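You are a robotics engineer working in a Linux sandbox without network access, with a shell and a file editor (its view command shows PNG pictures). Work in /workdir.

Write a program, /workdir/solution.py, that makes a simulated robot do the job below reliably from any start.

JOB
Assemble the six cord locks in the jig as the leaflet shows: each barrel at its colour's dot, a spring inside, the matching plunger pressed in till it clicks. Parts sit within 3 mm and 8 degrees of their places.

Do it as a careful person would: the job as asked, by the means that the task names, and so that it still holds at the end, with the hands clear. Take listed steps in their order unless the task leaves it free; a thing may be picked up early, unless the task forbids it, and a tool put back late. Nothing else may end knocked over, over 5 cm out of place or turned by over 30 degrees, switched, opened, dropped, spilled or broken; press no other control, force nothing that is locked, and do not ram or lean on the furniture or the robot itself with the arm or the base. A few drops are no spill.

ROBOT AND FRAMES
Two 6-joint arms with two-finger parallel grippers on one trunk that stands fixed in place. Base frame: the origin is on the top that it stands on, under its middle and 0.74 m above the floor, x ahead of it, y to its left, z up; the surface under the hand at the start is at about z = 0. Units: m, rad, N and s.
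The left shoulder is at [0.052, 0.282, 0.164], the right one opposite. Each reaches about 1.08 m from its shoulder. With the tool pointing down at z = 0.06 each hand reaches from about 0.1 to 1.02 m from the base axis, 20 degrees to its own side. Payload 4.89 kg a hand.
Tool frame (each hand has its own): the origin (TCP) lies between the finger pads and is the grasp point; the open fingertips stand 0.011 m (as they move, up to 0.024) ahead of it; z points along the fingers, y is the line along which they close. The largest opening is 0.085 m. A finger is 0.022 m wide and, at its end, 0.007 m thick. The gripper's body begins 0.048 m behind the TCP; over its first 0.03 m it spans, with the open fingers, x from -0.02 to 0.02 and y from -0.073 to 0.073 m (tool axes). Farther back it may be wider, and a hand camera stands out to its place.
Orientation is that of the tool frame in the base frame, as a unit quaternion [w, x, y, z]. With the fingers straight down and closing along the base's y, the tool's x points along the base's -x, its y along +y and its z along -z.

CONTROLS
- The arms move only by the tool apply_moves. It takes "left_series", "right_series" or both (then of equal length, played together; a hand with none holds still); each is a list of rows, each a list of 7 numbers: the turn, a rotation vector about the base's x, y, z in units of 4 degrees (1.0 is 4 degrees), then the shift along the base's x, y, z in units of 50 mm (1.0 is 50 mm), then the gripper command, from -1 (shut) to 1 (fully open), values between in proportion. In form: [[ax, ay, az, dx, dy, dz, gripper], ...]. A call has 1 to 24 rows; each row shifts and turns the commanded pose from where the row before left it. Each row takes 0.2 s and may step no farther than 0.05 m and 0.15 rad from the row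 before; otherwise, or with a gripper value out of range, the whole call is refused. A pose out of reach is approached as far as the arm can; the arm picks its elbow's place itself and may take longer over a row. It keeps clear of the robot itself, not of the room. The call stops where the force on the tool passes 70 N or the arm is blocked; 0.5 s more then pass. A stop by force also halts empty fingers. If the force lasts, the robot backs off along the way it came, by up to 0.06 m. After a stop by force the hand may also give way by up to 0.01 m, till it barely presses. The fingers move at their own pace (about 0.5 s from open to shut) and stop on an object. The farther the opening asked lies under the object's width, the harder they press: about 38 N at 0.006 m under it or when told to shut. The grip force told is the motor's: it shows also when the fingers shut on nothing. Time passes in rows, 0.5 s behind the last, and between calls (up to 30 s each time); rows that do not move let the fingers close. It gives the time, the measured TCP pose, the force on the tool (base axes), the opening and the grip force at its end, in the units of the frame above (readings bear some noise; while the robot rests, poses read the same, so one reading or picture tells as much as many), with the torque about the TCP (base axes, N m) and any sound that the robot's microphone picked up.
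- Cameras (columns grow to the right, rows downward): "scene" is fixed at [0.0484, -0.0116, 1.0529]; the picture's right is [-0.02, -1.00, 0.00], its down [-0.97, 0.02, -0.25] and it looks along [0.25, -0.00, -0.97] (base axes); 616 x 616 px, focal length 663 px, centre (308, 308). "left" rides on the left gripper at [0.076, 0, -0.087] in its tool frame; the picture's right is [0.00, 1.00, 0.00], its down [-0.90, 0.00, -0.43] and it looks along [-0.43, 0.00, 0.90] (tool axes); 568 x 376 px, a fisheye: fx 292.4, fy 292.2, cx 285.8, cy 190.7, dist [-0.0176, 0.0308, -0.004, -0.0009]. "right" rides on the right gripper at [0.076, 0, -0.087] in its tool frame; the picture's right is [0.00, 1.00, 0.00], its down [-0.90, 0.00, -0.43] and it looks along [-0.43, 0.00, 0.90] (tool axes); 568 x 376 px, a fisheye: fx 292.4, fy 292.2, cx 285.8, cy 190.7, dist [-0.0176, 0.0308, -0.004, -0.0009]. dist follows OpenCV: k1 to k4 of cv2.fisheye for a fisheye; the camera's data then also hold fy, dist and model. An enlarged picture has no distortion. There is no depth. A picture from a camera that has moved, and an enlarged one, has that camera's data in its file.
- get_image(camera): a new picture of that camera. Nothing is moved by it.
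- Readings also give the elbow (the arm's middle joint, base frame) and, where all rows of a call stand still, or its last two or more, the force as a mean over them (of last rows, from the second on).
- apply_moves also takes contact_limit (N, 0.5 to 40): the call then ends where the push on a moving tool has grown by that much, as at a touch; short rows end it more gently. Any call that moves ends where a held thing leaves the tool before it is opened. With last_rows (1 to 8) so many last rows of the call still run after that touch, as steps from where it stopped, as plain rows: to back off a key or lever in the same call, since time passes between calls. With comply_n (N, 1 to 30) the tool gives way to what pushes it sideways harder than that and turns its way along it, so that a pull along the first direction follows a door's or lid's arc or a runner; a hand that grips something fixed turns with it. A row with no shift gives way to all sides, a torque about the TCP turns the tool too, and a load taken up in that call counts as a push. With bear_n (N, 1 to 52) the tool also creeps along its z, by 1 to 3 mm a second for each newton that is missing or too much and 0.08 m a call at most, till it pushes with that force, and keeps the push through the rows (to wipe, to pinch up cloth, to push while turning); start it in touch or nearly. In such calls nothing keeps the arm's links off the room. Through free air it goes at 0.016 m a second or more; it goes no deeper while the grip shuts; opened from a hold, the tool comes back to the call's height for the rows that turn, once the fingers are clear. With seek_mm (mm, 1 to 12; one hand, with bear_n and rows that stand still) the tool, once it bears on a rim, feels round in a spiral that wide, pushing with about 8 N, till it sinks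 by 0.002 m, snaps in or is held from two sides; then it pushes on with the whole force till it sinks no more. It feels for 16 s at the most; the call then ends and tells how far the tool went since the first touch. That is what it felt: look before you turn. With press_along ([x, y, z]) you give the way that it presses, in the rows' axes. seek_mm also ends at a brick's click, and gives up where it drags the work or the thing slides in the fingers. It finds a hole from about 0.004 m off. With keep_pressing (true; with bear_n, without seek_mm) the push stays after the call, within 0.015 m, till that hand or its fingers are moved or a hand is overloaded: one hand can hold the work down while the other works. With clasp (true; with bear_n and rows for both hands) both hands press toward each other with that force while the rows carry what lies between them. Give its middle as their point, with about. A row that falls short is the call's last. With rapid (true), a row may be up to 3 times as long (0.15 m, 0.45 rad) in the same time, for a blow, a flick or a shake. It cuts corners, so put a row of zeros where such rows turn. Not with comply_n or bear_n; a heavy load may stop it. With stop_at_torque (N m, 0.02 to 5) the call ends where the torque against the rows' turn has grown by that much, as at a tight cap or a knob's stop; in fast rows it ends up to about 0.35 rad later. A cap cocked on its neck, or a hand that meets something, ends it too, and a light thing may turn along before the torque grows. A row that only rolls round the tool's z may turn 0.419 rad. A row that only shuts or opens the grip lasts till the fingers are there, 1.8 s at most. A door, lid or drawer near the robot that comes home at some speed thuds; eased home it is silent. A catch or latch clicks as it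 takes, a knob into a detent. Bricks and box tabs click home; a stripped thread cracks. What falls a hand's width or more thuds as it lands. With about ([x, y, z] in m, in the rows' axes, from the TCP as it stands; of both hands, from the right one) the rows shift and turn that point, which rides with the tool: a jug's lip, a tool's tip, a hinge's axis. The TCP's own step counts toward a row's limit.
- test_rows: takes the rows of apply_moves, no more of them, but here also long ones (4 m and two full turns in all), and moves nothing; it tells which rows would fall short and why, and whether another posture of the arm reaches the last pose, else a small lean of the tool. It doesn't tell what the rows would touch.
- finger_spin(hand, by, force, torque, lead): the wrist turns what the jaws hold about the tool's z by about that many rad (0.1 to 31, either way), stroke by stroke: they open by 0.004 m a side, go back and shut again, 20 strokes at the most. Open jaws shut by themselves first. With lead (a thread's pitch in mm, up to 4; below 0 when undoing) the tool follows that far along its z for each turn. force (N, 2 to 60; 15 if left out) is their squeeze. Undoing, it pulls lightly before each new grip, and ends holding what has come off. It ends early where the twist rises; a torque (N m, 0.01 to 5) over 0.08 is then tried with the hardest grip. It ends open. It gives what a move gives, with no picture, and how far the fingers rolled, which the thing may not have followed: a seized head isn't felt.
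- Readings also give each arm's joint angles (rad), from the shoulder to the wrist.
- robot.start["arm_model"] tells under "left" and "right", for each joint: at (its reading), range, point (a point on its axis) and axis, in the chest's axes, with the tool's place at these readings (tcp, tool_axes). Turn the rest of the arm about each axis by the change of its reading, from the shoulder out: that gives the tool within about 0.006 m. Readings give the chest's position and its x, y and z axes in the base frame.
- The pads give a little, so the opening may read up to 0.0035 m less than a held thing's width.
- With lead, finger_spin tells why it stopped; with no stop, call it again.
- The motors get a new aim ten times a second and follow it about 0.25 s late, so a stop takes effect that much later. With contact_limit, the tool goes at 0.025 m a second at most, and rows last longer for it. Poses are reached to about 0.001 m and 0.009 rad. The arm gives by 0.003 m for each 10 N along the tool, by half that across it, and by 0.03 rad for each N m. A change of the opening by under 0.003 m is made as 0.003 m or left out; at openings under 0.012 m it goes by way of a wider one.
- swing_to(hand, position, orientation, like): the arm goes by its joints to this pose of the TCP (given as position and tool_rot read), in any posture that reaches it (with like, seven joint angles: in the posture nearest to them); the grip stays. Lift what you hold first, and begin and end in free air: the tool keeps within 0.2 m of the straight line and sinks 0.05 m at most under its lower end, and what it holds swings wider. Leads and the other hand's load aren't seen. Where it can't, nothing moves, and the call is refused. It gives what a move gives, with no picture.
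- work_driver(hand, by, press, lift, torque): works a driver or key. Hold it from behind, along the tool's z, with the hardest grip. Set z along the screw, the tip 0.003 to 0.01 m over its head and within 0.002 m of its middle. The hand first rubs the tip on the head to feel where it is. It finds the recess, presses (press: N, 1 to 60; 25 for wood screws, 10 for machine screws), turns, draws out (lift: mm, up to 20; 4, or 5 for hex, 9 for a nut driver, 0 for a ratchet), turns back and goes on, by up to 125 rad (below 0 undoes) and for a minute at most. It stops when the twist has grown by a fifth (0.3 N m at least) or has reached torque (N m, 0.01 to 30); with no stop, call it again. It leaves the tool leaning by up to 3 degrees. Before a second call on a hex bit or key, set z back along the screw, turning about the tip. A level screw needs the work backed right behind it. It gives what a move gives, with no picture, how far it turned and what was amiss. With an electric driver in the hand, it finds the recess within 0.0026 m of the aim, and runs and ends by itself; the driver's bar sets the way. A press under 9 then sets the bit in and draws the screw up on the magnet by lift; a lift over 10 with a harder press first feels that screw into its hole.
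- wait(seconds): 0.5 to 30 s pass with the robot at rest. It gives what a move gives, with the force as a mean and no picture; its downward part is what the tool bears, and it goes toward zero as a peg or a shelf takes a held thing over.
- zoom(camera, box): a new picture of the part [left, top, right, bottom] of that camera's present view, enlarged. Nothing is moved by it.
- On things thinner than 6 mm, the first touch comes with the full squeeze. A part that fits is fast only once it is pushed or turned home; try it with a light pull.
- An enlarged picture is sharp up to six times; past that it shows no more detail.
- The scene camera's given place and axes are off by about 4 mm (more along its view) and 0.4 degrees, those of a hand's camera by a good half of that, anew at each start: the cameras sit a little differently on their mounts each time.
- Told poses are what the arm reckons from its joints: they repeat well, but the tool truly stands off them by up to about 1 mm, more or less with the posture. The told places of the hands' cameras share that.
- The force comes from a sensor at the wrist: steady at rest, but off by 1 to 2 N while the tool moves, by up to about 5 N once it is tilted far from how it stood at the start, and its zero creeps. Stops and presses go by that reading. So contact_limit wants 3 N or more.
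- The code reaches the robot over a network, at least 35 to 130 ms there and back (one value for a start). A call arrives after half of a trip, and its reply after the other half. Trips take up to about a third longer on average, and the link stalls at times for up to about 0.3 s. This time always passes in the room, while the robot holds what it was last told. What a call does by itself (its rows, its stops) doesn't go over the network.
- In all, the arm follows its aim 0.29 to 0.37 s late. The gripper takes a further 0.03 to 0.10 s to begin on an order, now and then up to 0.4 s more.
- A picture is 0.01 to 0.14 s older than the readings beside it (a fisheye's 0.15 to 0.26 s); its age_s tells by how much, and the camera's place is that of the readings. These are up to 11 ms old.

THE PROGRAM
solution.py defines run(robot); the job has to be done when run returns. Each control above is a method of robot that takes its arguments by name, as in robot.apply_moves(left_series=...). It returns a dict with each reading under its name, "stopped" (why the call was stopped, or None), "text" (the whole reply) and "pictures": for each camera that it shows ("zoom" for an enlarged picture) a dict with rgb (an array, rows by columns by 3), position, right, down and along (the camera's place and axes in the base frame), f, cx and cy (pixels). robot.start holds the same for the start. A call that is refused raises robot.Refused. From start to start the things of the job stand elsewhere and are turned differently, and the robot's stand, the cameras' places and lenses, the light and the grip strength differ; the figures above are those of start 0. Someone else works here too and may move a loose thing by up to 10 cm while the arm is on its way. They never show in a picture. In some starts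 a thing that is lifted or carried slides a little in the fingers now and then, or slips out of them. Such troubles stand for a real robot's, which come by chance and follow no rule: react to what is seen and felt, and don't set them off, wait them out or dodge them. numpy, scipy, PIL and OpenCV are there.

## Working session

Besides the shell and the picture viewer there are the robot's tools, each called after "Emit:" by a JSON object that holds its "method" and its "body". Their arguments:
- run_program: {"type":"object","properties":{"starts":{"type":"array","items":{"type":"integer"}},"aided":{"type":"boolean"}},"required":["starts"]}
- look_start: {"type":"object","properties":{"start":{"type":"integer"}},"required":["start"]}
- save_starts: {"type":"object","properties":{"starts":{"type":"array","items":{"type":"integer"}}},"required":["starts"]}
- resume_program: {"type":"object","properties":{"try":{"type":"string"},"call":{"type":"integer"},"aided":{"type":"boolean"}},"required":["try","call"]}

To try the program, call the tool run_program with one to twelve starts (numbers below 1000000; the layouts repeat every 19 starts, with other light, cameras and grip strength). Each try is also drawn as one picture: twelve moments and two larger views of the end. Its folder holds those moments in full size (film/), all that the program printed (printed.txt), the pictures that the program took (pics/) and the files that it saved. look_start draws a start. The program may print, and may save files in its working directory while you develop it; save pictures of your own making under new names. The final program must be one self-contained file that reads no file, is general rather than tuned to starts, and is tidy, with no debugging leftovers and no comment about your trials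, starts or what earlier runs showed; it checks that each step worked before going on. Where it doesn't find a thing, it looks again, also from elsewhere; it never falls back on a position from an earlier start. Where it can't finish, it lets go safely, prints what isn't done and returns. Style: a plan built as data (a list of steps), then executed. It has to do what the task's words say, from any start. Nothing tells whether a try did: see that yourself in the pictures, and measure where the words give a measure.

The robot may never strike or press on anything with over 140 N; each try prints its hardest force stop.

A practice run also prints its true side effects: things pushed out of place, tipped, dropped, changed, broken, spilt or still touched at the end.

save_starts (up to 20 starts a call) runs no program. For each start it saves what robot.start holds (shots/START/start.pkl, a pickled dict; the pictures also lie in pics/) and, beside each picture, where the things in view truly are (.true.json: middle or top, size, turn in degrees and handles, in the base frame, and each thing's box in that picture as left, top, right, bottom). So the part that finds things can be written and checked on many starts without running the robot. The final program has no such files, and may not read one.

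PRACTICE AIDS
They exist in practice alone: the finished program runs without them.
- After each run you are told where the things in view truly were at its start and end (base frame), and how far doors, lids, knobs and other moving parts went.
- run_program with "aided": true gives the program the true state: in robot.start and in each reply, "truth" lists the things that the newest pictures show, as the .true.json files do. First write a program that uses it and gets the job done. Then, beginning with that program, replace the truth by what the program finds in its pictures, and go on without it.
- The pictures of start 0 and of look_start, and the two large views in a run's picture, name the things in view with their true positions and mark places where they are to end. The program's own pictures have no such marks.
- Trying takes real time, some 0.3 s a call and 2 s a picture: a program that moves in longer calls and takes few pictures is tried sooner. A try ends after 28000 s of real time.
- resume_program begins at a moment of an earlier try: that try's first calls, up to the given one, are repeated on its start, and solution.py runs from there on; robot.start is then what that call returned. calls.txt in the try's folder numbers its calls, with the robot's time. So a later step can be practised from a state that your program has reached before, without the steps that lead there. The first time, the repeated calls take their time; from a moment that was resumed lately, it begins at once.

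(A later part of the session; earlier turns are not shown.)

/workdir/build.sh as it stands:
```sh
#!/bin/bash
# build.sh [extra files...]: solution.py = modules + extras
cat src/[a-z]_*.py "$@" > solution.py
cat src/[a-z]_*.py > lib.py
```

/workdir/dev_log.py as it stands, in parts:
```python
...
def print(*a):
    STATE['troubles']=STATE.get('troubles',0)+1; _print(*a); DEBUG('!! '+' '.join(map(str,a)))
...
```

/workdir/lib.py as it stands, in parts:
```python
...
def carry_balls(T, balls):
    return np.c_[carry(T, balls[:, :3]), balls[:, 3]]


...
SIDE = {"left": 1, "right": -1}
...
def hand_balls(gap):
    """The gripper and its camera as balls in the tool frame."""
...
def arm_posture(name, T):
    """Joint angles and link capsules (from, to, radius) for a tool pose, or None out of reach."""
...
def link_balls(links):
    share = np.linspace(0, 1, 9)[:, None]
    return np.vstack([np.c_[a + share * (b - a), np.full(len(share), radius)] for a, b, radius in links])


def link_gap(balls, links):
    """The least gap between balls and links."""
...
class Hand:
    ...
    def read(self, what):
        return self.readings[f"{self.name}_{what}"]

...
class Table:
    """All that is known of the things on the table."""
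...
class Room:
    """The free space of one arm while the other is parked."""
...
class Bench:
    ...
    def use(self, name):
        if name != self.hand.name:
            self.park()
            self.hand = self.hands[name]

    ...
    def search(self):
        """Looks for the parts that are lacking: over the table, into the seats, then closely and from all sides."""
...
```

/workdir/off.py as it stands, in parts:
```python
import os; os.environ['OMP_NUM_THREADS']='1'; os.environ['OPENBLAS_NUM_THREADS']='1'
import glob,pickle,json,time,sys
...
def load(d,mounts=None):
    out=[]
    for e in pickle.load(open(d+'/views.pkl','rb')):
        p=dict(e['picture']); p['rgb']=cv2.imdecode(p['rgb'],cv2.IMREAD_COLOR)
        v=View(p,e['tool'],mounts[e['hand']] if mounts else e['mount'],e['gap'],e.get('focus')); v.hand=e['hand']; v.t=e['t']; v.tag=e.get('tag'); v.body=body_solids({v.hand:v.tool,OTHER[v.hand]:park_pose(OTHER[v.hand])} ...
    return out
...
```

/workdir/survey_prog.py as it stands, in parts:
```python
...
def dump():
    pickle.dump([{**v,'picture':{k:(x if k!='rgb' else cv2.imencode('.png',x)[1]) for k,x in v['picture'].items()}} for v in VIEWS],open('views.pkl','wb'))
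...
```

```bash
cd /workdir && cat src/j_work.py
```

```text
# ---------------------------------------------------------------- the hands at work

SQUEEZE = {BARREL: 4.5 * MM, SPRING: 3 * MM, PLUNGER: 6 * MM}
TOUCH, FEEL, PRESSES = 4, 8, (20, 35, 50)
MOST_SKEW = 3.5 * DEG


class Bench:
    """Both hands and what they know of the table.  One works while the other is parked."""

    def __init__(self, robot):
        readings = dict(robot.start)
        self.table = Table()
        self.hands = {name: Hand(robot, name, readings, self.table.note_snap) for name in SIDE}
        self.hand = self.hands["right"]
        self.load = self.grasp = None
        self.failed = []            # tool poses at which a grasp went wrong
        self.empty = []             # places where a part seemed to be and was not
        self.given_up = Counter()   # parts that a whole search did not find
        self.count = Counter()

    # -- moving and looking

    def use(self, name):
        if name != self.hand.name:
            self.park()
            self.hand = self.hands[name]

    def park(self):
        self.travel(park_pose(self.hand.name))

    def travel(self, T):
        load = None
        if self.load:
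            load = np.c_[carry(self.grasp.held, Box(pose(), self.load.kind.half).corners()), np.full(8, 2 * MM)]
        route = Room(self.table, self.hand.name).route(self.hand.aim, T, self.hand.gap, load)
        if route is None:
            raise Trouble("there is no free way for the arm")
        self.hand.follow(route)
        self.check_grip()
        if not self.hand.is_at(T):
            raise Trouble("the arm fell short")

    def lower(self, T):
        """Comes down gently to the pose, or till something is felt; returns how far above the pose that is."""
        self.hand.move(T, stride=3 * MM, contact_limit=TOUCH)
        self.hand.rest()
        self.check_grip()
        return self.hand.pose[2, 3] - T[2, 3]

    def lift(self, height=HOVER):
        self.hand.move(shifted(self.hand.aim, height * Z))
        self.check_grip()

    def check_grip(self):
        hand = self.hand
        if self.load and (hand.read("finger_force") < 12 or abs(hand.gap - self.grasp.width) > 1.2 * MM): DEBUG(f'weak gap {hand.gap * 1000:.1f} asked {hand.asked * 1000:.1f} F {hand.read("finger_force")}')
        if self.load and hand.read("finger_force") < 4 and hand.gap < hand.asked + MM:
            self.load = None
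            raise Trouble("it is not in the fingers")
        if self.load and abs(hand.gap - self.grasp.width) > 3 * MM:
            self.grasp.width = hand.gap
            raise Trouble("it has turned in the fingers")

    def look(self, points=None):
        view = self.hand.look(points)
        view.body = body_solids({name: hand.pose for name, hand in self.hands.items()})
        return view

    def look_at(self, points, slants, distances, **wishes):
        name, T = vantage(self.table, self.hand, np.mean(points, 0), np.array(slants) * DEG, distances, **wishes)
        self.use(name)
        self.travel(T)
        return self.look(points)

    def vary(self, what, *choices):
        """The next of these choices, so that a repeated look is from elsewhere."""
        self.count[what] += 1
        return choices[(self.count[what] - 1) % len(choices)]

    # -- finding things

    def get_ready(self):
        """Parks the hands, finds where their cameras sit, and finds the leaflet that stands in their way."""
        inward, views = self.vary("park", 0, 0.3, -0.2), []
        for hand in self.hands.values():
            hand.grip(FULL_GAP)
            hand.move(shifted(hand.aim, max(0, 0.43 - hand.aim[2, 3]) * Z))
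            hand.move(park_pose(hand.name, inward))
        for hand in self.hands.values():
            mount, share = measure_mount(hand.look(carry(hand.pose, [[0, 0.06, 0.012], [0, -0.06, 0.012]])))
            DEBUG(f'mount {(mount - CAMERA_MOUNT)[:3, 3] * 1000} {share:.2f}')
            if share > hand.mount_share:
                hand.mount, hand.mount_share = mount, share
            views.append(hand.look())
        for hand in self.hands.values():
            hand.move(park_pose(hand.name))
        if min(hand.mount_share for hand in self.hands.values()) < 0.6 and self.count["park"] < 3:
            raise Trouble("the fingers do not show well")
        self.table.find_leaflet(views)

    def tile(self, x, y, half, **how):
        return self.look_at(np.array([[x + dx, y + dy, 0] for dx, dy in product((-half, half), repeat=2)]), **how)

    def survey(self):
        """Looks over the whole table and notes afresh what lies where."""
        table, views, aside = self.table, [], self.vary("survey", 0, 0.04, -0.04)
        for k, y in enumerate((-0.46, -0.23, 0.0, 0.21, 0.42)[::-SIDE[self.hand.name]]):
            for x, slant in ((0.15, -15), (0.43, 12))[::1 if k % 2 else -1]:
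                with suppress(Trouble):
                    views.append(self.tile(x, y + aside, 0.15, slants=[slant, 0], distances=[0.47, 0.55], yaw=0))
        if table.jig is None:
            rough = table.find_jig(views)
            view = self.look_at(carry(rough, 1.15 * DOTS), [0, 12], [0.26, 0.33], yaw=heading(rough[:3, 0]))
            jig, share = fit(rough, [seat.dot(view, behind_fingers(view)) for seat in table.seats], [4 * MM, 4 * MM, 0, 0, 0, 0.03])
            DEBUG(f'jig {(jig - rough)[:3, 3] * 1000} {jig[:3, 3] * 1000} {heading(jig[:3, 0]) / DEG:.1f} {share:.2f}')
            if share < 0.6:
                raise Trouble("the jig's dots do not show well")
            table.jig = jig
        table.find_racks(views)
        table.find_tray(views)
        table.parts = []
        for view in views:
            table.notice(view)
        DEBUG(f'survey {len(views)} views {len(table.parts)} parts racks {len(table.racks)} tray {table.tray is not None} lacking {[(k.name, c) for k, c in self.lacking()]}')

    def candidates(self):
        return [part for part in self.table.parts if sum(apart(part.place, place) < 0.01 for place in self.empty) < 2]

    def lacking(self):
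        wanted = Counter((kind, seat.colour_of(kind)) for seat in self.table.seats
                         for kind in KINDS if kind not in seat.holds and not seat.cocked)
        return wanted - Counter((part.kind, part.colour) for part in self.candidates())

    def search(self):
        """Looks for the parts that are lacking: over the table, into the seats, then closely and from all sides."""
        near = self.hand.aim[:3, 3]
        self.survey()
        for seat in sorted(self.table.seats, key=lambda seat: apart(seat.frame(self.table.jig, BARREL)[:3, 3], near)):
            if (seat.due, seat.colour_of(seat.due)) in self.lacking():
                self.note(seat, len(seat.holds))
        places = np.array(list(product(np.arange(0.06, 0.62, 0.17), np.arange(-0.6, 0.7, 0.17))))
        places = sorted(places[self.table.covers(np.c_[places, np.zeros(len(places))])], key=lambda place: apart(place, near))
        rounds = [(slant, place) for some in (places[:6], places[6:]) for slant in (5, 25, -25) for place in some]
        for slant, (x, y) in rounds:
            if not self.lacking() - self.given_up:
                return
            DEBUG(f'search {x:.2f} {y:.2f} for {[(k.name, c) for k, c in self.lacking()]}')
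            with suppress(Trouble):
                self.table.notice(self.tile(x, y, 0.1, slants=[slant, 0], distances=[0.34, 0.45, 0.55], yaw=heading((x + 0.2, y)) * (slant > 5)))
        self.given_up = self.lacking()
        self.count["vain search"] += 1

    def inspect(self, part):
        """Looks at a part from two sides and notes how it lies."""
        how = dict(slants=[25, -25, 12, 35], distances=[0.21, 0.27, 0.35])
        first = self.look_at(around(part.place, 0.018), **how)
        second = self.look_at(around(part.place, 0.018), suits=lambda toward: toward @ unit(first.eye - part.place) < 0.77, **how)
        found = identify(self.table, part, [first, second])
        DEBUG(f'inspect {part} -> {found} {found.place * 1000} axis {found.pose[:3, 2] * 10} x {found.pose[:3, 0] * 10} q {found.quality:.2f}')
        self.table.parts.remove(part)
        if found.quality < (0.4 if found.kind is SPRING else 0.6):
            self.empty.append(part.place)
            raise Trouble(f"the {part} is not where it seemed to be")
        self.table.parts.append(found)
        if found.kind is BARREL:
            self.find_open_end(found)
        return found

    def find_open_end(self, barrel):
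        """Turns what is known of a barrel so that its top is its open end."""
        flip = pose(axes=turn(X * np.pi))
        for _ in range(2):
            end = barrel.pose[:3, 2]
            with suppress(Trouble):
                view = self.look_at(around(barrel.place + 0.013 * end, 0.014), [0, 12] if barrel.upright else [50, -50, 38, -38],
                                    [0.2, 0.27], yaw=heading(end), suits=lambda toward: toward @ end > 0.55)
                barrel.pose = barrel.pose if is_hollow(view, barrel) else barrel.pose @ flip
                return
            barrel.pose = barrel.pose @ flip

    def mishaps(self, part):
        """How often something went wrong near this part."""
        return sum(apart(place, part.place) < 0.03 for place in self.empty + [T[:3, 3] for T in self.failed])

    def choose(self, seat):
        """The part to move for this seat, with its pose well known: one that lies in the way, else the surest that suits."""
        kind, home = seat.due, seat.frame(self.table.jig, BARREL)[:3, 3]
        for part in self.candidates():
            if apart(part.place, home) < 0.022:
                return self.inspect(part)

        while parts := [part for part in self.candidates() if part.colour == seat.colour_of(kind) and (part.kind is kind or not part.sure)]:
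            part = min(parts, key=lambda part: (part.kind is not kind, self.mishaps(part), not part.sure, -part.quality))
            part = part if part.sure and not self.mishaps(part) else self.inspect(part)
            if part.kind is kind:
                return part
        if self.count["vain search"] < 2:
            self.given_up, self.empty = Counter(), []
        raise Trouble(f"no {seat.colour_of(kind)} {kind.name} is to be found")

    def look_into(self, seat, turned):
        points = around(seat.frame(self.table.jig, BARREL)[:3, 3] + 0.015 * Z, 0.013)
        return self.look_at(points, [0], [0.18, 0.24, 0.32], yaw=split_yaw(self.hand.aim[:3, :3])[0] + turned)

    def note(self, seat, expected):
        """Looks into a seat and notes what it holds; returns whether that is the expected number of parts."""
        for turned in (0, np.pi / 2):
            kinds, poses = seat_content(self.table, seat, self.look_into(seat, turned))
            seat.cocked = kinds is None and seat.due is PLUNGER
            if kinds is not None and (len(kinds) >= expected or turned):
                seat.holds, seat.clicked = kinds, seat.clicked and PLUNGER in kinds
                seat.seen.update(poses)
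                return len(kinds) == expected
        return False

    # -- handling parts

    def reach_for(self, part, grasp):
        """Brings the open fingers round the part, as a last look shows it; returns the part as seen and the pose aimed at."""
        self.failed.append(grasp.tool)
        self.use(grasp.hand)
        self.hand.grip(grasp.opening)
        up = unit(Z - grasp.tool[2, 1] * grasp.tool[:3, 1])
        self.travel(shifted(grasp.tool, HOVER * up))
        seen = refit(self.table, part, self.look(around(part.place, 0.018)))
        DEBUG(f'refit {(seen.place - part.place) * 1000} {rotvec(seen.pose[:3, :3] @ part.pose[:3, :3].T)[2] / DEG:.0f} q {seen.quality:.2f}')
        self.table.parts.remove(part)
        if seen.quality < 0.6:
            self.empty.append(part.place)
            raise Trouble(f"the {part} is no longer there")
        tool = seen.pose @ inverse(part.pose) @ grasp.tool
        self.hand.move(shifted(tool, 0.6 * HOVER * up))
        short = self.lower(tool)
        if short > 1.5 * MM:
            self.table.parts.append(replace(seen, sure=False))
            raise Trouble(f"the fingers met something {short / MM:.0f} mm too early")
        return seen, tool

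    def pick(self, part, grasp):
        seen, tool = self.reach_for(part, grasp)
        self.hand.grip(grasp.width - SQUEEZE[part.kind])
        self.hand.rest()
        off_aim = (inverse(self.hand.pose) @ tool)[:3, 3] * [1, 0, 1]
        self.load, self.grasp = seen, replace(grasp, held=shifted(grasp.held, off_aim))
        DEBUG(f'grip gap {self.hand.gap * 1000:.1f} of {grasp.width * 1000:.1f} F {self.hand.read("finger_force")} off {off_aim * 1000}')
        self.check_grip()
        self.lift()
        self.failed.pop()

    def let_go(self):
        self.load = None
        self.hand.grip(self.grasp.width + 8 * MM)
        self.lift()

    def lay_down(self, goal):
        """Lays the load on the table in this pose."""
        tool = goal @ inverse(self.grasp.held)
        self.travel(shifted(tool, HOVER * Z))
        self.lower(shifted(tool, -0.5 * MM * Z))
        part = replace(self.load, pose=goal, floor=0.0, sure=False)
        self.let_go()
        self.table.parts.append(part)

    def line_up(self, seat):
        """Measures the load and the seat in one view; returns the tool pose that brings them together."""
        grasp = self.grasp
        self.travel(shifted(grasp.goal @ inverse(grasp.held), HOVER * Z))
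        view = self.look(np.vstack([around((self.hand.pose @ grasp.held)[:3, 3], 0.016),
                                    around(grasp.goal[:3, 3] * [1, 1, 0] + 0.02 * Z, 0.024)]))
        held, share = in_fingers(self.table, self.load, grasp.held, view)
        DEBUG(f'held {(held - grasp.held)[:3, 3] * 1000} {rotvec(held[:3, :3] @ grasp.held[:3, :3].T) / DEG} share {share:.2f}')
        if share > 0.5:
            grasp.held = held
        shift, share = seat_in_view(self.table, seat, view, replace(self.load, pose=view.tool @ grasp.held, floor=0.0).solids())
        DEBUG(f'seat {shift * 1000} share {share:.2f}')
        return shifted(grasp.goal, shift) @ inverse(grasp.held)

    def insert(self, seat):
        """Sets the load into the seat, feeling round for the mouth if it meets the rim."""
        kind = self.load.kind
        depth = kind.mouth - (self.grasp.goal[2, 3] - kind.half[2])
        for spiral in (4, 6, 8):
            tool = self.line_up(seat)
            self.hand.move(shifted(tool, (depth + 5 * MM) * Z))
            short = self.lower(tool)
            DEBUG(f'lower short {short * 1000:.1f} of {depth * 1000:.1f} at {(self.hand.pose - tool)[:3, 3] * 1000}')
            if short > 2 * MM and not seat.clicked:
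                self.hand.bear(FEEL, 2, seek_mm=spiral)
                self.check_grip()
                short = self.hand.pose[2, 3] - tool[2, 3]
                DEBUG(f'sought at {(self.hand.pose - tool)[:3, 3] * 1000}')
            if short < depth / 2 or seat.clicked:
                return self.let_go()
            self.lift(HOVER - short)
        raise Trouble("it does not go in")

    def put_aside(self):
        """Lays the load on a free spot, held as it is."""
        room = Room(self.table, self.hand.name)
        carried = self.hand.aim @ self.grasp.held
        for spot, yaw in product(free_spots(self.table, carried[:3, 3]), (0, 45, -45, 90, -90, 180)):
            axes = turn(Z * yaw * DEG) @ carried[:3, :3]
            goal = pose(spot + Z * self.load.kind.height(axes), axes)
            tool = goal @ inverse(self.grasp.held)
            if room.arm_cost(tool, self.hand.gap) < 2 and room.for_fingers(shifted(tool, 5 * MM * Z), self.hand.gap + 8 * MM) > 3 * MM:
                return self.lay_down(goal)

    def drag(self, part, pinch):
        """Draws a part that cannot be gripped well into the open, and looks where it has got to."""
        if pinch.cost == np.inf:
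            raise Trouble(f"the {part} cannot be reached")
        step = pinch.goal[:3, 3] - part.place
        DEBUG(f'drag {part} {pinch.hand} c{pinch.cost:.1f} {DESC(pinch.tool)} by {step * 1000}')
        self.reach_for(part, pinch)
        self.hand.grip(2 * part.kind.half.min() - 3 * MM)
        self.hand.move(shifted(self.hand.aim, step), stride=3 * MM, contact_limit=FEEL)
        DEBUG(f'dragged {(self.hand.pose - pinch.tool)[:3, 3] * 1000} {self.hand.read("force")} gap {self.hand.gap}')
        self.hand.grip(pinch.opening)
        self.lift()
        self.table.notice(self.tile(*(part.place + step / 2)[:2], 0.05, slants=[0, 15], distances=[0.25, 0.33]))

    def recover(self):
        """Leaves the hand empty and in free air."""
        with suppress(Trouble):
            if self.load:
                self.put_aside()
        with suppress(Trouble):
            if self.load:
                self.lower(shifted(self.hand.aim, -self.hand.aim[2, 3] * Z))
        self.load = None
        if self.hand.aim[2, 3] < 0.075:
            self.hand.grip(max(self.hand.asked, self.hand.gap + 8 * MM * (self.hand.read("finger_force") > 1)))
            self.lift(0.08 - self.hand.aim[2, 3])

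    # -- the steps of the plan

    def fit_part(self, seat):
        """Brings the part that is due into the seat, or at least to where it is better to take."""
        kind = seat.due
        if self.lacking() - self.given_up:
            self.search()
        if seat.due is not kind:
            return
        if seat.cocked:
            return self.settle(seat)
        part = self.choose(seat)
        planner = Planner(self.table, part, self.hand.name, self.failed)
        grasp = planner.plan(seat) if (part.kind, part.colour) == (kind, seat.colour_of(kind)) else planner.to_table(seat)
        if grasp.cost == np.inf and not self.mishaps(part):
            self.failed.append(part.pose)
            raise Trouble(f"the {part} cannot be gripped where it lies")
        if grasp.cost == np.inf:
            return self.drag(part, planner.way_out())
        DEBUG(f'{part} for {seat.index} at {part.place * 1000} {grasp.hand} c{grasp.cost:.1f} {DESC(grasp.tool)}>{DESC(grasp.goal @ inverse(grasp.held))} {"" if grasp.direct else "STAGE"}')
        self.pick(part, grasp)
        if not grasp.direct:
            return self.lay_down(grasp.goal)
        self.insert(seat)
        if not self.note(seat, len(seat.holds) + 1):
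            raise Trouble("it does not sit in its seat")

    def stand_over(self, tips, yaws, gap):
        """Brings a hand above the pose that puts its fingertips here, at one of the yaws; returns that pose."""
        rooms = {name: Room(self.table, name) for name in SIDE}
        now = split_yaw(self.hand.aim[:3, :3])[0]

        def cost(name, yaw):
            tool = pose(tips + tip(gap) * Z, tool_axes(yaw))
            return rooms[name].arm_cost(tool, gap) + hand_cost(name, self.hand.name, tips) + 0.1 * abs(wrap(yaw - now)), name, tool

        _, name, tool = min((cost(*choice) for choice in product(SIDE, yaws)), key=lambda option: option[0])
        self.use(name)
        self.hand.grip(gap)
        self.travel(shifted(tool, (0.07 - tips[2]) * Z))
        return tool

    def touch_plunger(self, seat):
        """Sets the shut fingertips on the plunger."""
        top = seat.frame(self.table.jig, PLUNGER)[:3, 3] + PLUNGER.half[2] * Z
        self.lower(shifted(self.stand_over(top, np.arange(4) * np.pi / 2, 0.0), -3 * MM * Z))

    def settle(self, seat):
        """Rights a cocked plunger with a light push or, if that has not helped, takes it out again."""
        home = seat.frame(self.table.jig, PLUNGER)
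        DEBUG('settle')
        if self.vary(seat, True, False):
            self.touch_plunger(seat)
            self.hand.bear(FEEL, 8)
            self.lift()
        else:
            self.lower(self.stand_over(home[:3, 3], heading(home[:3, 0]) + np.array([0, np.pi]), 0.04))
            self.hand.grip(0.006)
            self.load = Part(PLUNGER, seat.colour, home)
            self.grasp = Grasp(held=inverse(self.hand.pose) @ home, width=self.hand.gap)
            self.lift()
            self.put_aside()
        self.note(seat, len(KINDS))

    def press(self, seat):
        """Presses the plunger, harder and harder, till it clicks."""
        self.touch_plunger(seat)
        for force in PRESSES:
            if not seat.clicked:
                self.hand.bear(force, 8)
                DEBUG(f'press {seat.index} force {force} {self.hand.read("force")} z {(self.hand.pose[2, 3] - tip(0)) * 1000:.1f} {seat.clicked}')
        self.lift(0.025)
        if not seat.clicked:
            raise Trouble("it did not click")

    def straighten(self, seat, kind):
        """Turns a seated part that stands askew in its play."""
        seen, width = seat.seen[kind], 2 * kind.half[1]
        tips = seen[:3, 3] + (kind.handle[0] - MM) * Z
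        tool = self.stand_over(tips, heading(seen[:3, 0]) + np.array([0, np.pi]), width + 8 * MM)
        if self.lower(tool) < 3 * MM:
            self.hand.grip(width - SQUEEZE[BARREL])
            self.hand.move(pose(tool[:3, 3], turn(Z * -seat.skew(self.table.jig, kind)) @ tool[:3, :3]))
            self.hand.grip(width + 8 * MM)
        self.lift()
        self.note(seat, len(seat.holds))

    def check(self, seat):
        seat.checked = self.note(seat, len(KINDS))
        if not seat.checked:
            raise Trouble("the lock does not show as it should")


# ---------------------------------------------------------------- the plan

MOST_TRIES = 10


@dataclass
class Step:
    """Something to do, the test of whether it is done, and the step that has to be done before."""
    name: str
    action: Callable
    is_done: Callable
    after: "Step" = None
    tries: int = 0

    def is_due(self):
        return self.tries < MOST_TRIES and not self.is_done() and (self.after is None or self.after.is_done())


def make_plan(bench):
    """The steps in the leaflet's order."""
    table = bench.table
    ready = Step("get ready", bench.get_ready, lambda: table.leaflet is not None)
    survey = Step("find the jig and the parts", bench.survey, lambda: table.jig is not None, ready)
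    clear = Step("clear the hands", bench.park, lambda: bench.hand.is_at(park_pose(bench.hand.name)))

    def stages(seat):
        """The steps for one seat, stage by stage."""
        where = f"in seat {seat.index + 1}"

        def fitting(kind, after):
            return Step(f"set the {kind.name} {where}", partial(bench.fit_part, seat), lambda: kind in seat.holds, after)

        def straightening(kind, after):
            return Step(f"straighten the {kind.name} {where}", partial(bench.straighten, seat, kind),
                        lambda: kind in seat.seen and abs(seat.skew(table.jig, kind)) < MOST_SKEW, after)

        barrel = fitting(BARREL, survey)
        spring = fitting(SPRING, barrel)
        plunger = fitting(PLUNGER, spring)
        press = Step(f"press the plunger {where}", partial(bench.press, seat), lambda: seat.clicked, plunger)
        check = Step(f"check the lock {where}", partial(bench.check, seat), lambda: seat.checked, press)
        return [barrel, straightening(BARREL, barrel)], [spring], [plunger, straightening(PLUNGER, plunger), press], [check]

    work = [step for stage in zip(*map(stages, table.seats)) for steps in stage for step in steps]
    return [ready, survey, *work, clear]


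def run(robot):
    bench = Bench(robot)
    plan = make_plan(bench)
    while step := next(filter(Step.is_due, plan), None):
        step.tries += 1
        try:
            step.action()
        except (Trouble, robot.Refused) as trouble:
            print(f"{step.name}: {trouble}")
            bench.recover()
    undone = [step.name for step in plan if not step.is_done()]
    print("Not done: " + "; ".join(undone) if undone else "All six cord locks are assembled.")
```

```bash
cd /workdir && cat dev_log.py dev_x.py exp6.py sumlog.sh ed.py; ls runs
```

```text
import pickle,sys,time,traceback
np.set_printoptions(precision=1,suppress=True,linewidth=200)
MAXCALLS=1300; MAXTROUBLES=9; VIEWS=[]; LOG=[]; STATE={}
def DEBUG(s):
    b=STATE.get('bench'); LOG.append(f"[{b.hand.readings['t']:.0f} v{len(VIEWS)-1} c{STATE.get('calls',0)}] {s}")
def DESC(T):
    y,t=split_yaw(T[:3,:3]); return f"{wrap(y)/DEG:.0f}/{t[1]/DEG:.0f}"
_print=print
def print(*a):
    STATE['troubles']=STATE.get('troubles',0)+1; _print(*a); DEBUG('!! '+' '.join(map(str,a)))
_init=Bench.__init__
class _Robot:
    def __init__(s,r): s.r=r; s.start=r.start; s.Refused=r.Refused
    def __getattr__(s,n):
        def f(**k):
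            STATE['calls']=STATE.get('calls',0)+1
            if STATE['calls']>MAXCALLS or STATE.get('troubles',0)>MAXTROUBLES: raise RuntimeError('dev guard')
            r=getattr(s.r,n)(**k); STATE['text']=r.get('text') if n=='apply_moves' else STATE.get('text'); STATE['truth']=r.get('truth') if r.get('pictures') else STATE.get('truth')
            if r.get('heard') or (r.get('stopped') and 'as much as was asked' not in r['stopped']): DEBUG(f">> {n} heard={r.get('heard')} stopped={(r.get('stopped') or '').split(';')[0][-90:]}")
            return r
        return f
def _new(self,robot): _init(self,_Robot(robot)); STATE['bench']=self
Bench.__init__=_new
def pack(tb):
    return dict(jig=tb.jig,tray=tb.tray,racks={k.name:(b.frame,b.half) for k,b in tb.racks.items()},leaflet=(tb.leaflet.frame,tb.leaflet.half) if tb.leaflet else None,
      parts=[(p.kind.name,p.colour,p.pose,p.floor,p.sure,p.quality) for p in tb.parts],seats=[(s.colour,[k.name for k in s.holds]) for s in tb.seats])
_look=Hand.look
def _logged(self,points=None):
    v=_look(self,points); b=STATE['bench']; f=sys._getframe(1); names=[]
    while f: names.append(f.f_code.co_name); f=f.f_back
    tag=[n for n in names if n not in('look','look_at','tile')][0]
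    g=b.grasp
    VIEWS.append(dict(hand=self.name,picture={k:(x if k!='rgb' else cv2.imencode('.png',x)[1]) for k,x in v.picture.items()},tool=v.tool,mount=v.mount,gap=v.gap,focus=v.focus,tag=tag,t=self.readings['t'],table=pack(b.table),truth=STATE.get('truth'),
       load=(b.load.kind.name,b.load.colour,g.held,g.goal) if b.load else None))
    T=STATE.get('truth') or []
    if T and b.load:
        P=v.tool@g.held; t=min(T,key=lambda t:np.linalg.norm(t['centre']-P[:3,3]))
        DEBUG(f"TRUE held {t['name']} {(t['centre']-P[:3,3])*1000} tilt {t.get('tilt')} yaw {t.get('yaw')}")
    elif T and tag in('look_into',):
        DEBUG('TRUE '+'; '.join(f"{t['name']} {np.round(np.array(t['centre'])*1000).astype(int)} y{t.get('yaw')} t{t.get('tilt')}" for t in T if apart(t['centre'],v.focus)<0.012))
    return v
Hand.look=_logged
_run=run
def run(robot):
    t0=time.time()
    try: _run(robot)
    except Exception: LOG.append(traceback.format_exc()); _print(traceback.format_exc()[-900:])
    LOG.append(f'real {time.time()-t0:.0f} cpu {time.process_time():.0f}')
    pickle.dump(VIEWS,open('views.pkl','wb')); open('log.txt','w').write('\n'.join(LOG)+'\n')
MAXTROUBLES=1

import pickle,re
def DEBUG(s): pass
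def DESC(T): return ''
STATE={'text':''}
def run(robot):
    rd=dict(robot.start); H={n:Hand(robot,n,rd,lambda p:0) for n in SIDE}; out=[]
    h=H['left']; h.move(shifted(h.aim,0.3*Z)); h.move(park_pose('left'))
    tb=Table(); rng=np.random.default_rng(0)
    for name in SIDE:
        h=H[name]; R=Room(tb,name); n=0
        while n<260:
            r,a=rng.uniform(0.1,0.34),rng.uniform(-1.9,1.3)*SIDE[name]
            T=pose(arm_base(name)+[r*np.cos(a),r*np.sin(a),rng.choice([0.04,0.08,0.14,0.22,0.35])],tool_axes(rng.uniform(-np.pi,np.pi),rng.uniform(-1,1)*rng.choice([0.3,0.9])))
            if T[0,3]<0 or R.for_arm(T,0.03)<0.002 or R.for_fingers(T,0.03)<0.003: continue
            route=R.route(h.aim,T,0.03)
            if route is None: continue
            n+=1
            idx=np.unique(np.linspace(0,len(route)-1,min(24,len(route))).round().astype(int)); P=[route[i] for i in idx]
            rows=[]; aim=h.aim
            for Q in P:
                rows.append([*map(float,rotvec(Q[:3,:3]@aim[:3,:3].T)/ROW_TURN),*map(float,(Q[:3,3]-aim[:3,3])/ROW_SHIFT),-0.3]); aim=Q
            try: text=robot.test_rows(**{name+'_series':rows})['text']
            except robot.Refused as e: text='REFUSED '+str(e)
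            out.append((name,P,text))
    pickle.dump(out,open('reach.pkl','wb'))
#!/bin/bash
# sumlog.sh RUN: the notable lines of each start's log
for d in runs/$1_start*; do echo "== $d"; grep -E "!!|>>|SHORT|settle|drag|STAGE|weak|search|hollow|Error|real |sought" $d/log.txt | grep -vE "heard=snap stopped=$|it sank and bears|heard=snap.*stopped=$" | cut -c1-${2:-150}; done
import re
def sub(f,a,b,n=1):
    s=open('/workdir/src/'+f).read(); assert s.count(a)>=1,(f,a); assert n!=1 or s.count(a)==1,('many',f,a); open('/workdir/src/'+f,'w').write(s.replace(a,b))
def put(f,name,new):
    """replace def name (function or method) by new text"""
    s=open('/workdir/src/'+f).read()
    m=re.search(r'^( *)def '+name+r'\(.*?(?=\n+(?:\1(?:def |@|class |[A-Z#])| {0,0}[^\s])|\n*\Z)',s,re.S|re.M); assert m,name
    open('/workdir/src/'+f,'w').write(s[:m.start()]+new.strip('\n')+s[m.end():])
002_start1
003_start0
004_start14
005_start15
006_start15
007_start0
008_start0
008_start1
008_start2
009_start22
009_start23
009_start24
009_start25
009_start26
009_start27
009_start28
009_start29
010_start30
010_start31
010_start32
010_start33
010_start34
010_start35
010_start36
010_start37
011_start15
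012_start15
013_start15
014_start15
015_start15
016_start15
017_start15
018_start15
019_start15
020_start15
021_start0
021_start15
022_start15
022_start2
023_start39
023_start41
023_start42
023_start43
023_start44
023_start45
023_start46
023_start47
024_start47
025_start47
026_start47
```

```bash
cd /workdir && sed -i "s/    rd=dict(robot.start); H=/    robot.start['pictures']={'left':None,'right':None}\n    rd=dict(robot.start); H=/" exp6.py && ./build.sh exp6.py && tail -25 solution.py | head -8; cat runs/026_start47/printed.txt | tail; head -5 runs/026_start47/calls.txt; grep -n "" runs/024_start47/calls.txt | sed -n 60,75p | cut -c1-150
```

```text
def DEBUG(s): pass
def DESC(T): return ''
STATE={'text':''}
def run(robot):
    robot.start['pictures']={'left':None,'right':None}
    rd=dict(robot.start); H={n:Hand(robot,n,rd,lambda p:0) for n in SIDE}; out=[]
    h=H['left']; h.move(shifted(h.aim,0.3*Z)); h.move(park_pose('left'))
    tb=Table(); rng=np.random.default_rng(0)
  File "<frozen runpy>", line 88, in _run_code
  File "solution.py", line 1925, in run
    rd=dict(robot.start); H={n:Hand(robot,n,rd,lambda p:0) for n in SIDE}; out=[]
                               ~~~~^^^^^^^^^^^^^^^^^^^^^^^
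  File "solution.py", line 352, in __init__
    self.lens = robot.start["pictures"][name]
                ~~~~~~~~~~~~~~~~~~~~~~~^^^^^^
KeyError: 'left'
1 1.7 s apply_moves
2 5.3 s apply_moves
3 6.9 s apply_moves
4 9.6 s apply_moves
5 10.8 s wait
60:60 76.2 s apply_moves
61:61 78.0 s apply_moves
62:62 79.1 s wait
63:63 80.3 s apply_moves
64:64 81.3 s apply_moves
65:65 83.0 s apply_moves
66:66 84.2 s wait
67:67 84.3 s zoom
68:68 87.8 s apply_moves
69:69 88.8 s wait
70:70 89.0 s zoom
71:71 94.8 s apply_moves
72:72 98.4 s apply_moves
73:73 99.7 s wait
74:74 99.8 s zoom
75:75 105.2 s apply_moves
```

```bash
cd /workdir && sed -i "s/    h=H\['left'\]; h.move(shifted(h.aim,0.3\*Z)); h.move(park_pose('left'))/    print([H[n].is_at(park_pose(n)) for n in SIDE])/" exp6.py && ./build.sh exp6.py && tail -22 solution.py | head -6
```

```text
def run(robot):
    robot.start['pictures']={'left':None,'right':None}
    rd=dict(robot.start); H={n:Hand(robot,n,rd,lambda p:0) for n in SIDE}; out=[]
    print([H[n].is_at(park_pose(n)) for n in SIDE])
    tb=Table(); rng=np.random.default_rng(0)
    for name in SIDE:
```

Emit:
{"method": "resume_program", "body": {"try": "024_start47", "call": 5}}

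```text
start 47: the program ran to its end; ended at 83 s after 520 calls; force stops 0; side effects: none; picture: runs/027_start47/film.png
truly, at the start (base frame, m): red barrel middle [0.276, 0.386, 0.018], turned -69.0 degrees; red barrel middle [0.222, 0.42, 0.018], turned -91.0 degrees; blue barrel middle [0.242, 0.332, 0.018], turned -74.0 degrees; blue barrel middle [0.266, 0.43, 0.018], turned -57.0 degrees; small spring middle [0.188, 0.063, 0.008], turned -149.0 degrees; yellow barrel middle [0.232, 0.376, 0.018], turned -83.0 degrees; yellow barrel middle [0.286, 0.343, 0.018], turned -66.0 degrees; red plunger middle [0.15, -0.218, 0.017], turned -90.0 degrees; red plunger middle [0.392, -0.132, 0.007], turned 46.0 degrees; blue plunger middle [0.167, -0.129, 0.007], turned 82.0 degrees; blue plunger middle [0.264, -0.206, 0.007], turned 145.0 degrees; yellow plunger middle [0.15, -0.263, 0.017], turned -90.0 degrees; yellow plunger middle [0.331, -0.038, 0.007], turned 141.0 degrees; leaflet middle [0.468, 0.165, 0.133], turned -92.0 degrees; spring holder middle [0.145, 0.07, 0.007], turned -90.0 degrees
truly, at the end (base frame, m): red barrel middle [0.276, 0.386, 0.018], turned -69.0 degrees; red barrel middle [0.222, 0.42, 0.018], turned -91.0 degrees; blue barrel middle [0.242, 0.332, 0.018], turned -74.0 degrees; small spring middle [0.035, 0.157, 0.008], turned -7.0 degrees; blue barrel middle [0.266, 0.43, 0.018], turned -57.0 degrees; yellow barrel middle [0.232, 0.376, 0.018], turned -83.0 degrees; yellow barrel middle [0.286, 0.343, 0.018], turned -66.0 degrees; red plunger middle [0.15, -0.218, 0.017], turned -90.0 degrees; red plunger middle [0.392, -0.132, 0.007], turned 46.0 degrees; blue plunger middle [0.167, -0.129, 0.007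], turned 82.0 degrees; blue plunger middle [0.264, -0.206, 0.007], turned 145.0 degrees; yellow plunger middle [0.15, -0.263, 0.017], turned -90.0 degrees; yellow plunger middle [0.331, -0.038, 0.007], turned 141.0 degrees
[np.True_, np.True_]
```

```bash
cd /workdir && cat > t10.py <<'EOF'
import os; os.environ['OMP_NUM_THREADS']='1'
exec(open('lib.py').read())
import pickle,re
np.set_printoptions(precision=2,suppress=True,linewidth=200)
D=pickle.load(open('runs/027_start47/reach.pkl','rb'))
c=Counter(re.sub(r'[-\d.]+','#',t)[:200] for n,P,t in D)
for k,v in c.most_common(12): print(v,k)
EOF
python t10.py
```

```text
492 every row is in reach
7 right hand would fall short: row # (row #: the arm would meet the robot's body; short by # m and # rad; no clear posture reaches the last pose from here; it does with the tool turned by [#, #, #] rad 
4 left hand would fall short: row # (row #: the arm would meet the robot's body; short by # m and # rad; no clear posture reaches the last pose from here; it does with the tool turned by [#, #, #] rad a
3 right hand would fall short: row #, # (row #: the arm would meet the robot's body; short by # m and # rad; no clear posture reaches the last pose from here; it does with the tool turned by [#, #, #] r
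2 left hand would fall short: row #, #, # (row #: the arm would meet the robot's body; short by # m and # rad; no clear posture reaches the last pose from here; it does with the tool turned by [#, #, #]
1 left hand would fall short: row #, #, #, # (row #: the arm would meet the robot's body; short by # m and # rad; no clear posture reaches the last pose from here; it does with the tool turned by [#, #,
1 left hand would fall short: row #, #, #, #, #, #, #, #, # (row #: the arm would meet the robot's body; short by # m and # rad; no clear posture reaches the last pose from here; it does with the tool t
1 left hand would fall short: row # (row #: the arm would meet the robot's body; short by # m and # rad; another posture of the arm reaches the last pose)
1 left hand would fall short: row #, #, #, #, #, #, #, #, # (row #: the arm would meet the robot's body; short by # m and # rad; another posture of the arm reaches the last pose)
1 left hand would fall short: row #, #, #, # (row #: the arm would meet the robot's body; short by # m and # rad; another posture of the arm reaches the last pose)
1 left hand would fall short: row #, # (row #: the arm would meet the robot's body; short by # m and # rad; no clear posture reaches the last pose from here; it does with the tool turned by [#, #, #] ra
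1 left hand would fall short: row #, #, #, #, #, #, # (row #: the arm would meet the robot's body; short by # m and # rad; another posture of the arm reaches the last pose)
```

```bash
cd /workdir && cat >> t10.py <<'EOF'
print('-----')
tb=Table()
good=[];bad=[]
for n,P,t in D:
    m=re.search(r'fall short: row ([\d, ]+) \(',t)
    rows=[int(x) for x in m.group(1).split(',')] if m else []
    first=min(rows)-1 if rows else len(P)
    for i,T in enumerate(P[:first+1]):
        J,L=arm_posture(n,T)
        (bad if i==first else good).append((n,T,J,L))
    if rows:
        T=P[first]; J,L=arm_posture(n,T); R=Room(tb,n)
        hand=carry_balls(T,hand_balls(0.03))
        print(n[0],rows[0],len(rows),len(P),J,T[:3,3],'knee',L[2][1],'hand-links',np.array([link_gap(hand,[l]) for l in L[:5]])*1000,'wrist',link_gap(link_balls(L[6:]),L[:3]).round(3),re.search(r'short by ([\d.]+ m and [\d.]+)',t).group(1))
J=np.array([g[2] for g in good]); print(J.min(0),J.max(0))
pickle.dump((good,bad),open('/tmp/gb.pkl','wb'))
EOF
python t10.py | sed -n '/-----/,$p'
```

```text
-----
l 13 4 18 [ 0.49 -0.88  2.55  1.62  1.68 -1.17] [0.14 0.25 0.15] knee [-0.29  0.45  0.43] hand-links [ 67.31  42.79  53.84 400.28  91.71] wrist 0.107 0.008 m and 0.035
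l 13 3 19 [ 0.26 -0.37  2.38  1.26  1.79 -0.23] [0.15 0.31 0.15] knee [-0.13  0.33  0.56] hand-links [ 51.06  25.93  45.36 313.92  87.1 ] wrist 0.131 0.007 m and 0.017
l 15 1 16 [ 0.4  -0.9   2.66  1.73  2.07 -1.51] [0.19 0.35 0.14] knee [-0.3   0.42  0.43] hand-links [ 36.27  30.46  63.64 404.51  63.61] wrist 0.08 0.013 m and 0.052
l 16 9 24 [-1.25 -0.95  2.28  1.28  1.68  1.94] [0.2  0.5  0.26] knee [0.08 0.05 0.41] hand-links [ 92.43  62.07  74.88 352.57  94.15] wrist 0.177 0.017 m and 0.122
l 16 1 19 [ 1.72 -0.01  2.51  2.5   2.24  1.56] [0.03 0.09 0.09] knee [-0.08  0.44  0.59] hand-links [205.01 203.92 230.73 408.06  56.96] wrist 0.124 0.006 m and 0.0
l 9 1 10 [-1.43 -1.03  2.02  0.89  1.71 -0.94] [0.16 0.44 0.35] knee [0.15 0.04 0.38] hand-links [109.89 102.18 100.65 289.95  78.54] wrist 0.223 0.028 m and 0.035
l 13 3 16 [ 0.5  -0.88  2.41  1.36  1.39  0.83] [0.08 0.2  0.2 ] knee [-0.29  0.46  0.43] hand-links [107.19  37.99  50.78 352.82 112.17] wrist 0.132 0.008 m and 0.0
l 16 9 24 [ 0.4  -0.97  2.41  1.34  1.41 -2.08] [0.1  0.21 0.21] knee [-0.32  0.43  0.4 ] hand-links [104.19  31.39  44.4  364.99 111.05] wrist 0.13 0.016 m and 0.087
l 12 4 16 [-1.35 -0.98  2.36  1.36  1.59 -0.53] [0.22 0.51 0.23] knee [0.12 0.05 0.4 ] hand-links [ 99.51  53.14  63.26 334.8   99.96] wrist 0.149 0.038 m and 0.07
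l 13 1 14 [-1.08 -0.81  2.53  1.49  1.42  0.56] [0.27 0.45 0.14] knee [0.04 0.08 0.46] hand-links [ 86.69  29.5   39.51 354.07 110.1 ] wrist 0.095 0.009 m and 0.035
l 18 2 20 [-0.81 -0.25  2.73  2.03  2.32 -0.96] [0.14 0.55 0.06] knee [0.09 0.25 0.57] hand-links [ 50.31  57.42  97.46 385.77  19.11] wrist 0.052 0.022 m and 0.0
l 18 7 24 [ 0.7  -0.94  2.51  1.54  1.48 -1.85] [0.07 0.21 0.17] knee [-0.29  0.54  0.41] hand-links [ 97.4   37.67  48.36 389.73 106.61] wrist 0.112 0.025 m and 0.122
l 14 1 15 [ 0.61 -0.87  2.58  1.69  1.51  1.32] [0.11 0.21 0.14] knee [-0.29  0.49  0.44] hand-links [ 95.09  44.54  54.57 405.51 104.68] wrist 0.102 0.012 m and 0.017
l 20 5 24 [ 0.57 -0.88  2.73  1.86  1.67  1.52] [0.13 0.25 0.09] knee [-0.29  0.48  0.43] hand-links [ 71.37  21.17  32.36 414.25  94.81] wrist 0.053 0.031 m and 0.0
r 11 5 16 [-1.2  -0.96  2.35  1.58  1.46 -0.55] [ 0.28 -0.53  0.26] knee [ 0.06 -0.05  0.41] hand-links [128.46 115.53 125.56 366.22 107.97] wrist 0.173 0.008 m and 0.017
r 20 1 21 [ 0.11 -0.97  2.36  1.25  1.48 -2.58] [ 0.14 -0.26  0.22] knee [-0.3  -0.32  0.4 ] hand-links [ 87.83  24.04  34.23 354.53 106.32] wrist 0.136 0.009 m and 0.052
r 13 7 20 [-1.27 -0.96  2.09  1.15  1.58  0.51] [ 0.22 -0.49  0.33] knee [ 0.09 -0.05  0.41] hand-links [133.65 113.17 124.38 305.57 100.17] wrist 0.233 0.01 m and 0.052
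r 13 1 14 [-0.37 -0.9   2.58  1.55  1.83 -1.13] [ 0.2  -0.4   0.14] knee [-0.2  -0.17  0.43] hand-links [ 47.13  19.17  38.12 386.16  74.23] wrist 0.085 0.029 m and 0.052
r 11 2 13 [-1.32 -1.    2.32  1.36  1.54 -0.75] [ 0.23 -0.51  0.25] knee [ 0.11 -0.04  0.39] hand-links [112.75  64.9   75.54 344.16 102.84] wrist 0.166 0.039 m and 0.052
r 18 1 19 [ 0.14 -0.93  2.58  1.61  1.53 -2.28] [ 0.18 -0.26  0.14] knee [-0.3  -0.33  0.42] hand-links [ 77.11  34.41  46.27 400.56 103.59] wrist 0.091 0.009 m and 0.052
r 14 1 15 [-0.07 -1.18  2.45  1.38  1.83 -1.97] [ 0.17 -0.36  0.22] knee [-0.32 -0.26  0.32] hand-links [ 38.67  26.79  62.53 366.    83.87] wrist 0.118 0.01 m and 0.052
r 15 10 24 [-1.32 -1.01  2.19  1.18  1.61  1.72] [ 0.21 -0.49  0.3 ] knee [ 0.11 -0.04  0.39] hand-links [105.79  73.5   84.3  335.29  98.3 ] wrist 0.199 0.033 m and 0.262
r 12 1 13 [-1.17 -0.96  2.41  1.47  1.77 -1.65] [ 0.2  -0.52  0.22] knee [ 0.05 -0.05  0.41] hand-links [ 77.95  62.5   79.53 378.32  88.03] wrist 0.147 0.004 m and 0.0
r 13 1 14 [ 0.83 -1.07  2.4   1.33  1.52  1.71] [ 0.03 -0.24  0.22] knee [-0.29 -0.6   0.37] hand-links [ 98.84  26.85  37.11 358.71 103.92] wrist 0.131 0.034 m and 0.052
r 13 2 15 [ 0.4  -0.59  2.39  1.26  1.37  0.32] [ 0.09 -0.21  0.17] knee [-0.21 -0.38  0.52] hand-links [103.25  21.2   34.78 315.66 113.09] wrist 0.125 0.026 m and 0.035
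r 21 2 23 [-0.01 -0.28  2.63  1.73  2.04  2.58] [ 0.18 -0.4   0.06] knee [-0.06 -0.28  0.57] hand-links [ 29.23  52.44  68.15 399.56  69.47] wrist 0.089 0.02 m and 0.0
r 13 2 15 [ 0.71 -0.95  2.51  1.52  1.66  1.93] [ 0.09 -0.25  0.17] knee [-0.29 -0.54  0.41] hand-links [ 86.34  33.91  45.28 387.88  95.23] wrist 0.11 0.027 m and 0.07
r 13 1 14 [-1.25 -0.93  2.59  1.66  1.58 -1.76] [ 0.23 -0.52  0.14] knee [ 0.08 -0.05  0.42] hand-links [ 82.16  34.39  44.64 403.66 100.42] wrist 0.093 0.031 m and 0.035
[-2.41 -1.33  1.14  0.46  0.94 -2.98] [1.72 0.22 2.76 2.8  2.44 3.02]
```

```bash
cd /workdir && cat > t11.py <<'EOF'
import os; os.environ['OMP_NUM_THREADS']='1'
exec(open('lib.py').read())
import pickle
import matplotlib; matplotlib.use('Agg'); import matplotlib.pyplot as plt
good,bad=pickle.load(open('/tmp/gb.pkl','rb'))
def feat(g):
    n,T,J,L=g; hand=carry_balls(T,hand_balls(0.03)); k=L[2][1]*[1,SIDE[n],1]
    return [*J,*k,*[link_gap(hand,[l]) for l in L[:5]],link_gap(link_balls(L[6:]),L[:3]),link_gap(link_balls(L[5:6]),L[:3])]
G=np.array([feat(g) for g in good[::1] if g[2][2]>1.8]); B=np.array([feat(g) for g in bad])
np.savez('/tmp/GB',G=G,B=B)
f,a=plt.subplots(2,3,figsize=(16,10)); a=a.ravel()
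for ax,(i,j) in zip(a,[(0,1),(1,2),(6,7),(10,1),(10,11),(9,13)]):
    ax.plot(G[:,i],G[:,j],'.',ms=2); ax.plot(B[:,i],B[:,j],'rx'); ax.set_title(str((i,j)))
plt.tight_layout(); plt.savefig('v/a.png',dpi=70)
EOF
python t11.py
```

```text
Traceback (most recent call last):
  File "/workdir/t11.py", line 4, in <module>
    import matplotlib; matplotlib.use('Agg'); import matplotlib.pyplot as plt
    ^^^^^^^^^^^^^^^^^
ModuleNotFoundError: No module named 'matplotlib'
```

```bash
cd /workdir && cat > t11.py <<'EOF'
import os; os.environ['OMP_NUM_THREADS']='1'
exec(open('lib.py').read())
import pickle
good,bad=pickle.load(open('/tmp/gb.pkl','rb'))
def feat(g):
    n,T,J,L=g; hand=carry_balls(T,hand_balls(0.03)); k=L[2][1]*[1,SIDE[n],1]
    return [*J,*k,*[link_gap(hand,[l]) for l in L[:5]],link_gap(link_balls(L[6:]),L[:3]),link_gap(link_balls(L[5:6]),L[:3])]
G=np.array([feat(g) for g in good[::1] if g[2][2]>1.8]); B=np.array([feat(g) for g in bad])
np.savez('/tmp/GB',G=G,B=B)
def plot(G,B,i,j,S=420):
    im=np.full((S,S,3),255,np.uint8); A=np.vstack([G,B])[:,[i,j]]; lo,hi=A.min(0),A.max(0)
    P=lambda v:(int(20+(v[i]-lo[0])/(hi[0]-lo[0])*(S-40)),int(S-20-(v[j]-lo[1])/(hi[1]-lo[1])*(S-40)))
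    for v in G: cv2.circle(im,P(v),1,(200,120,0),-1)
    for v in B: cv2.drawMarker(im,P(v),(0,0,255),cv2.MARKER_TILTED_CROSS,8,2)
    cv2.putText(im,f'x{i} {lo[0]:.3f}..{hi[0]:.3f} y{j} {lo[1]:.3f}..{hi[1]:.3f}',(5,12),0,0.45,(0,0,0),1); return im
ims=[plot(G,B,i,j) for i,j in [(0,1),(1,2),(6,7),(10,1),(10,11),(9,13)]]
cv2.imwrite('v/a.png',np.vstack([np.hstack(ims[:3]),np.hstack(ims[3:])]))
EOF
python t11.py
```

```text
(no output)
```

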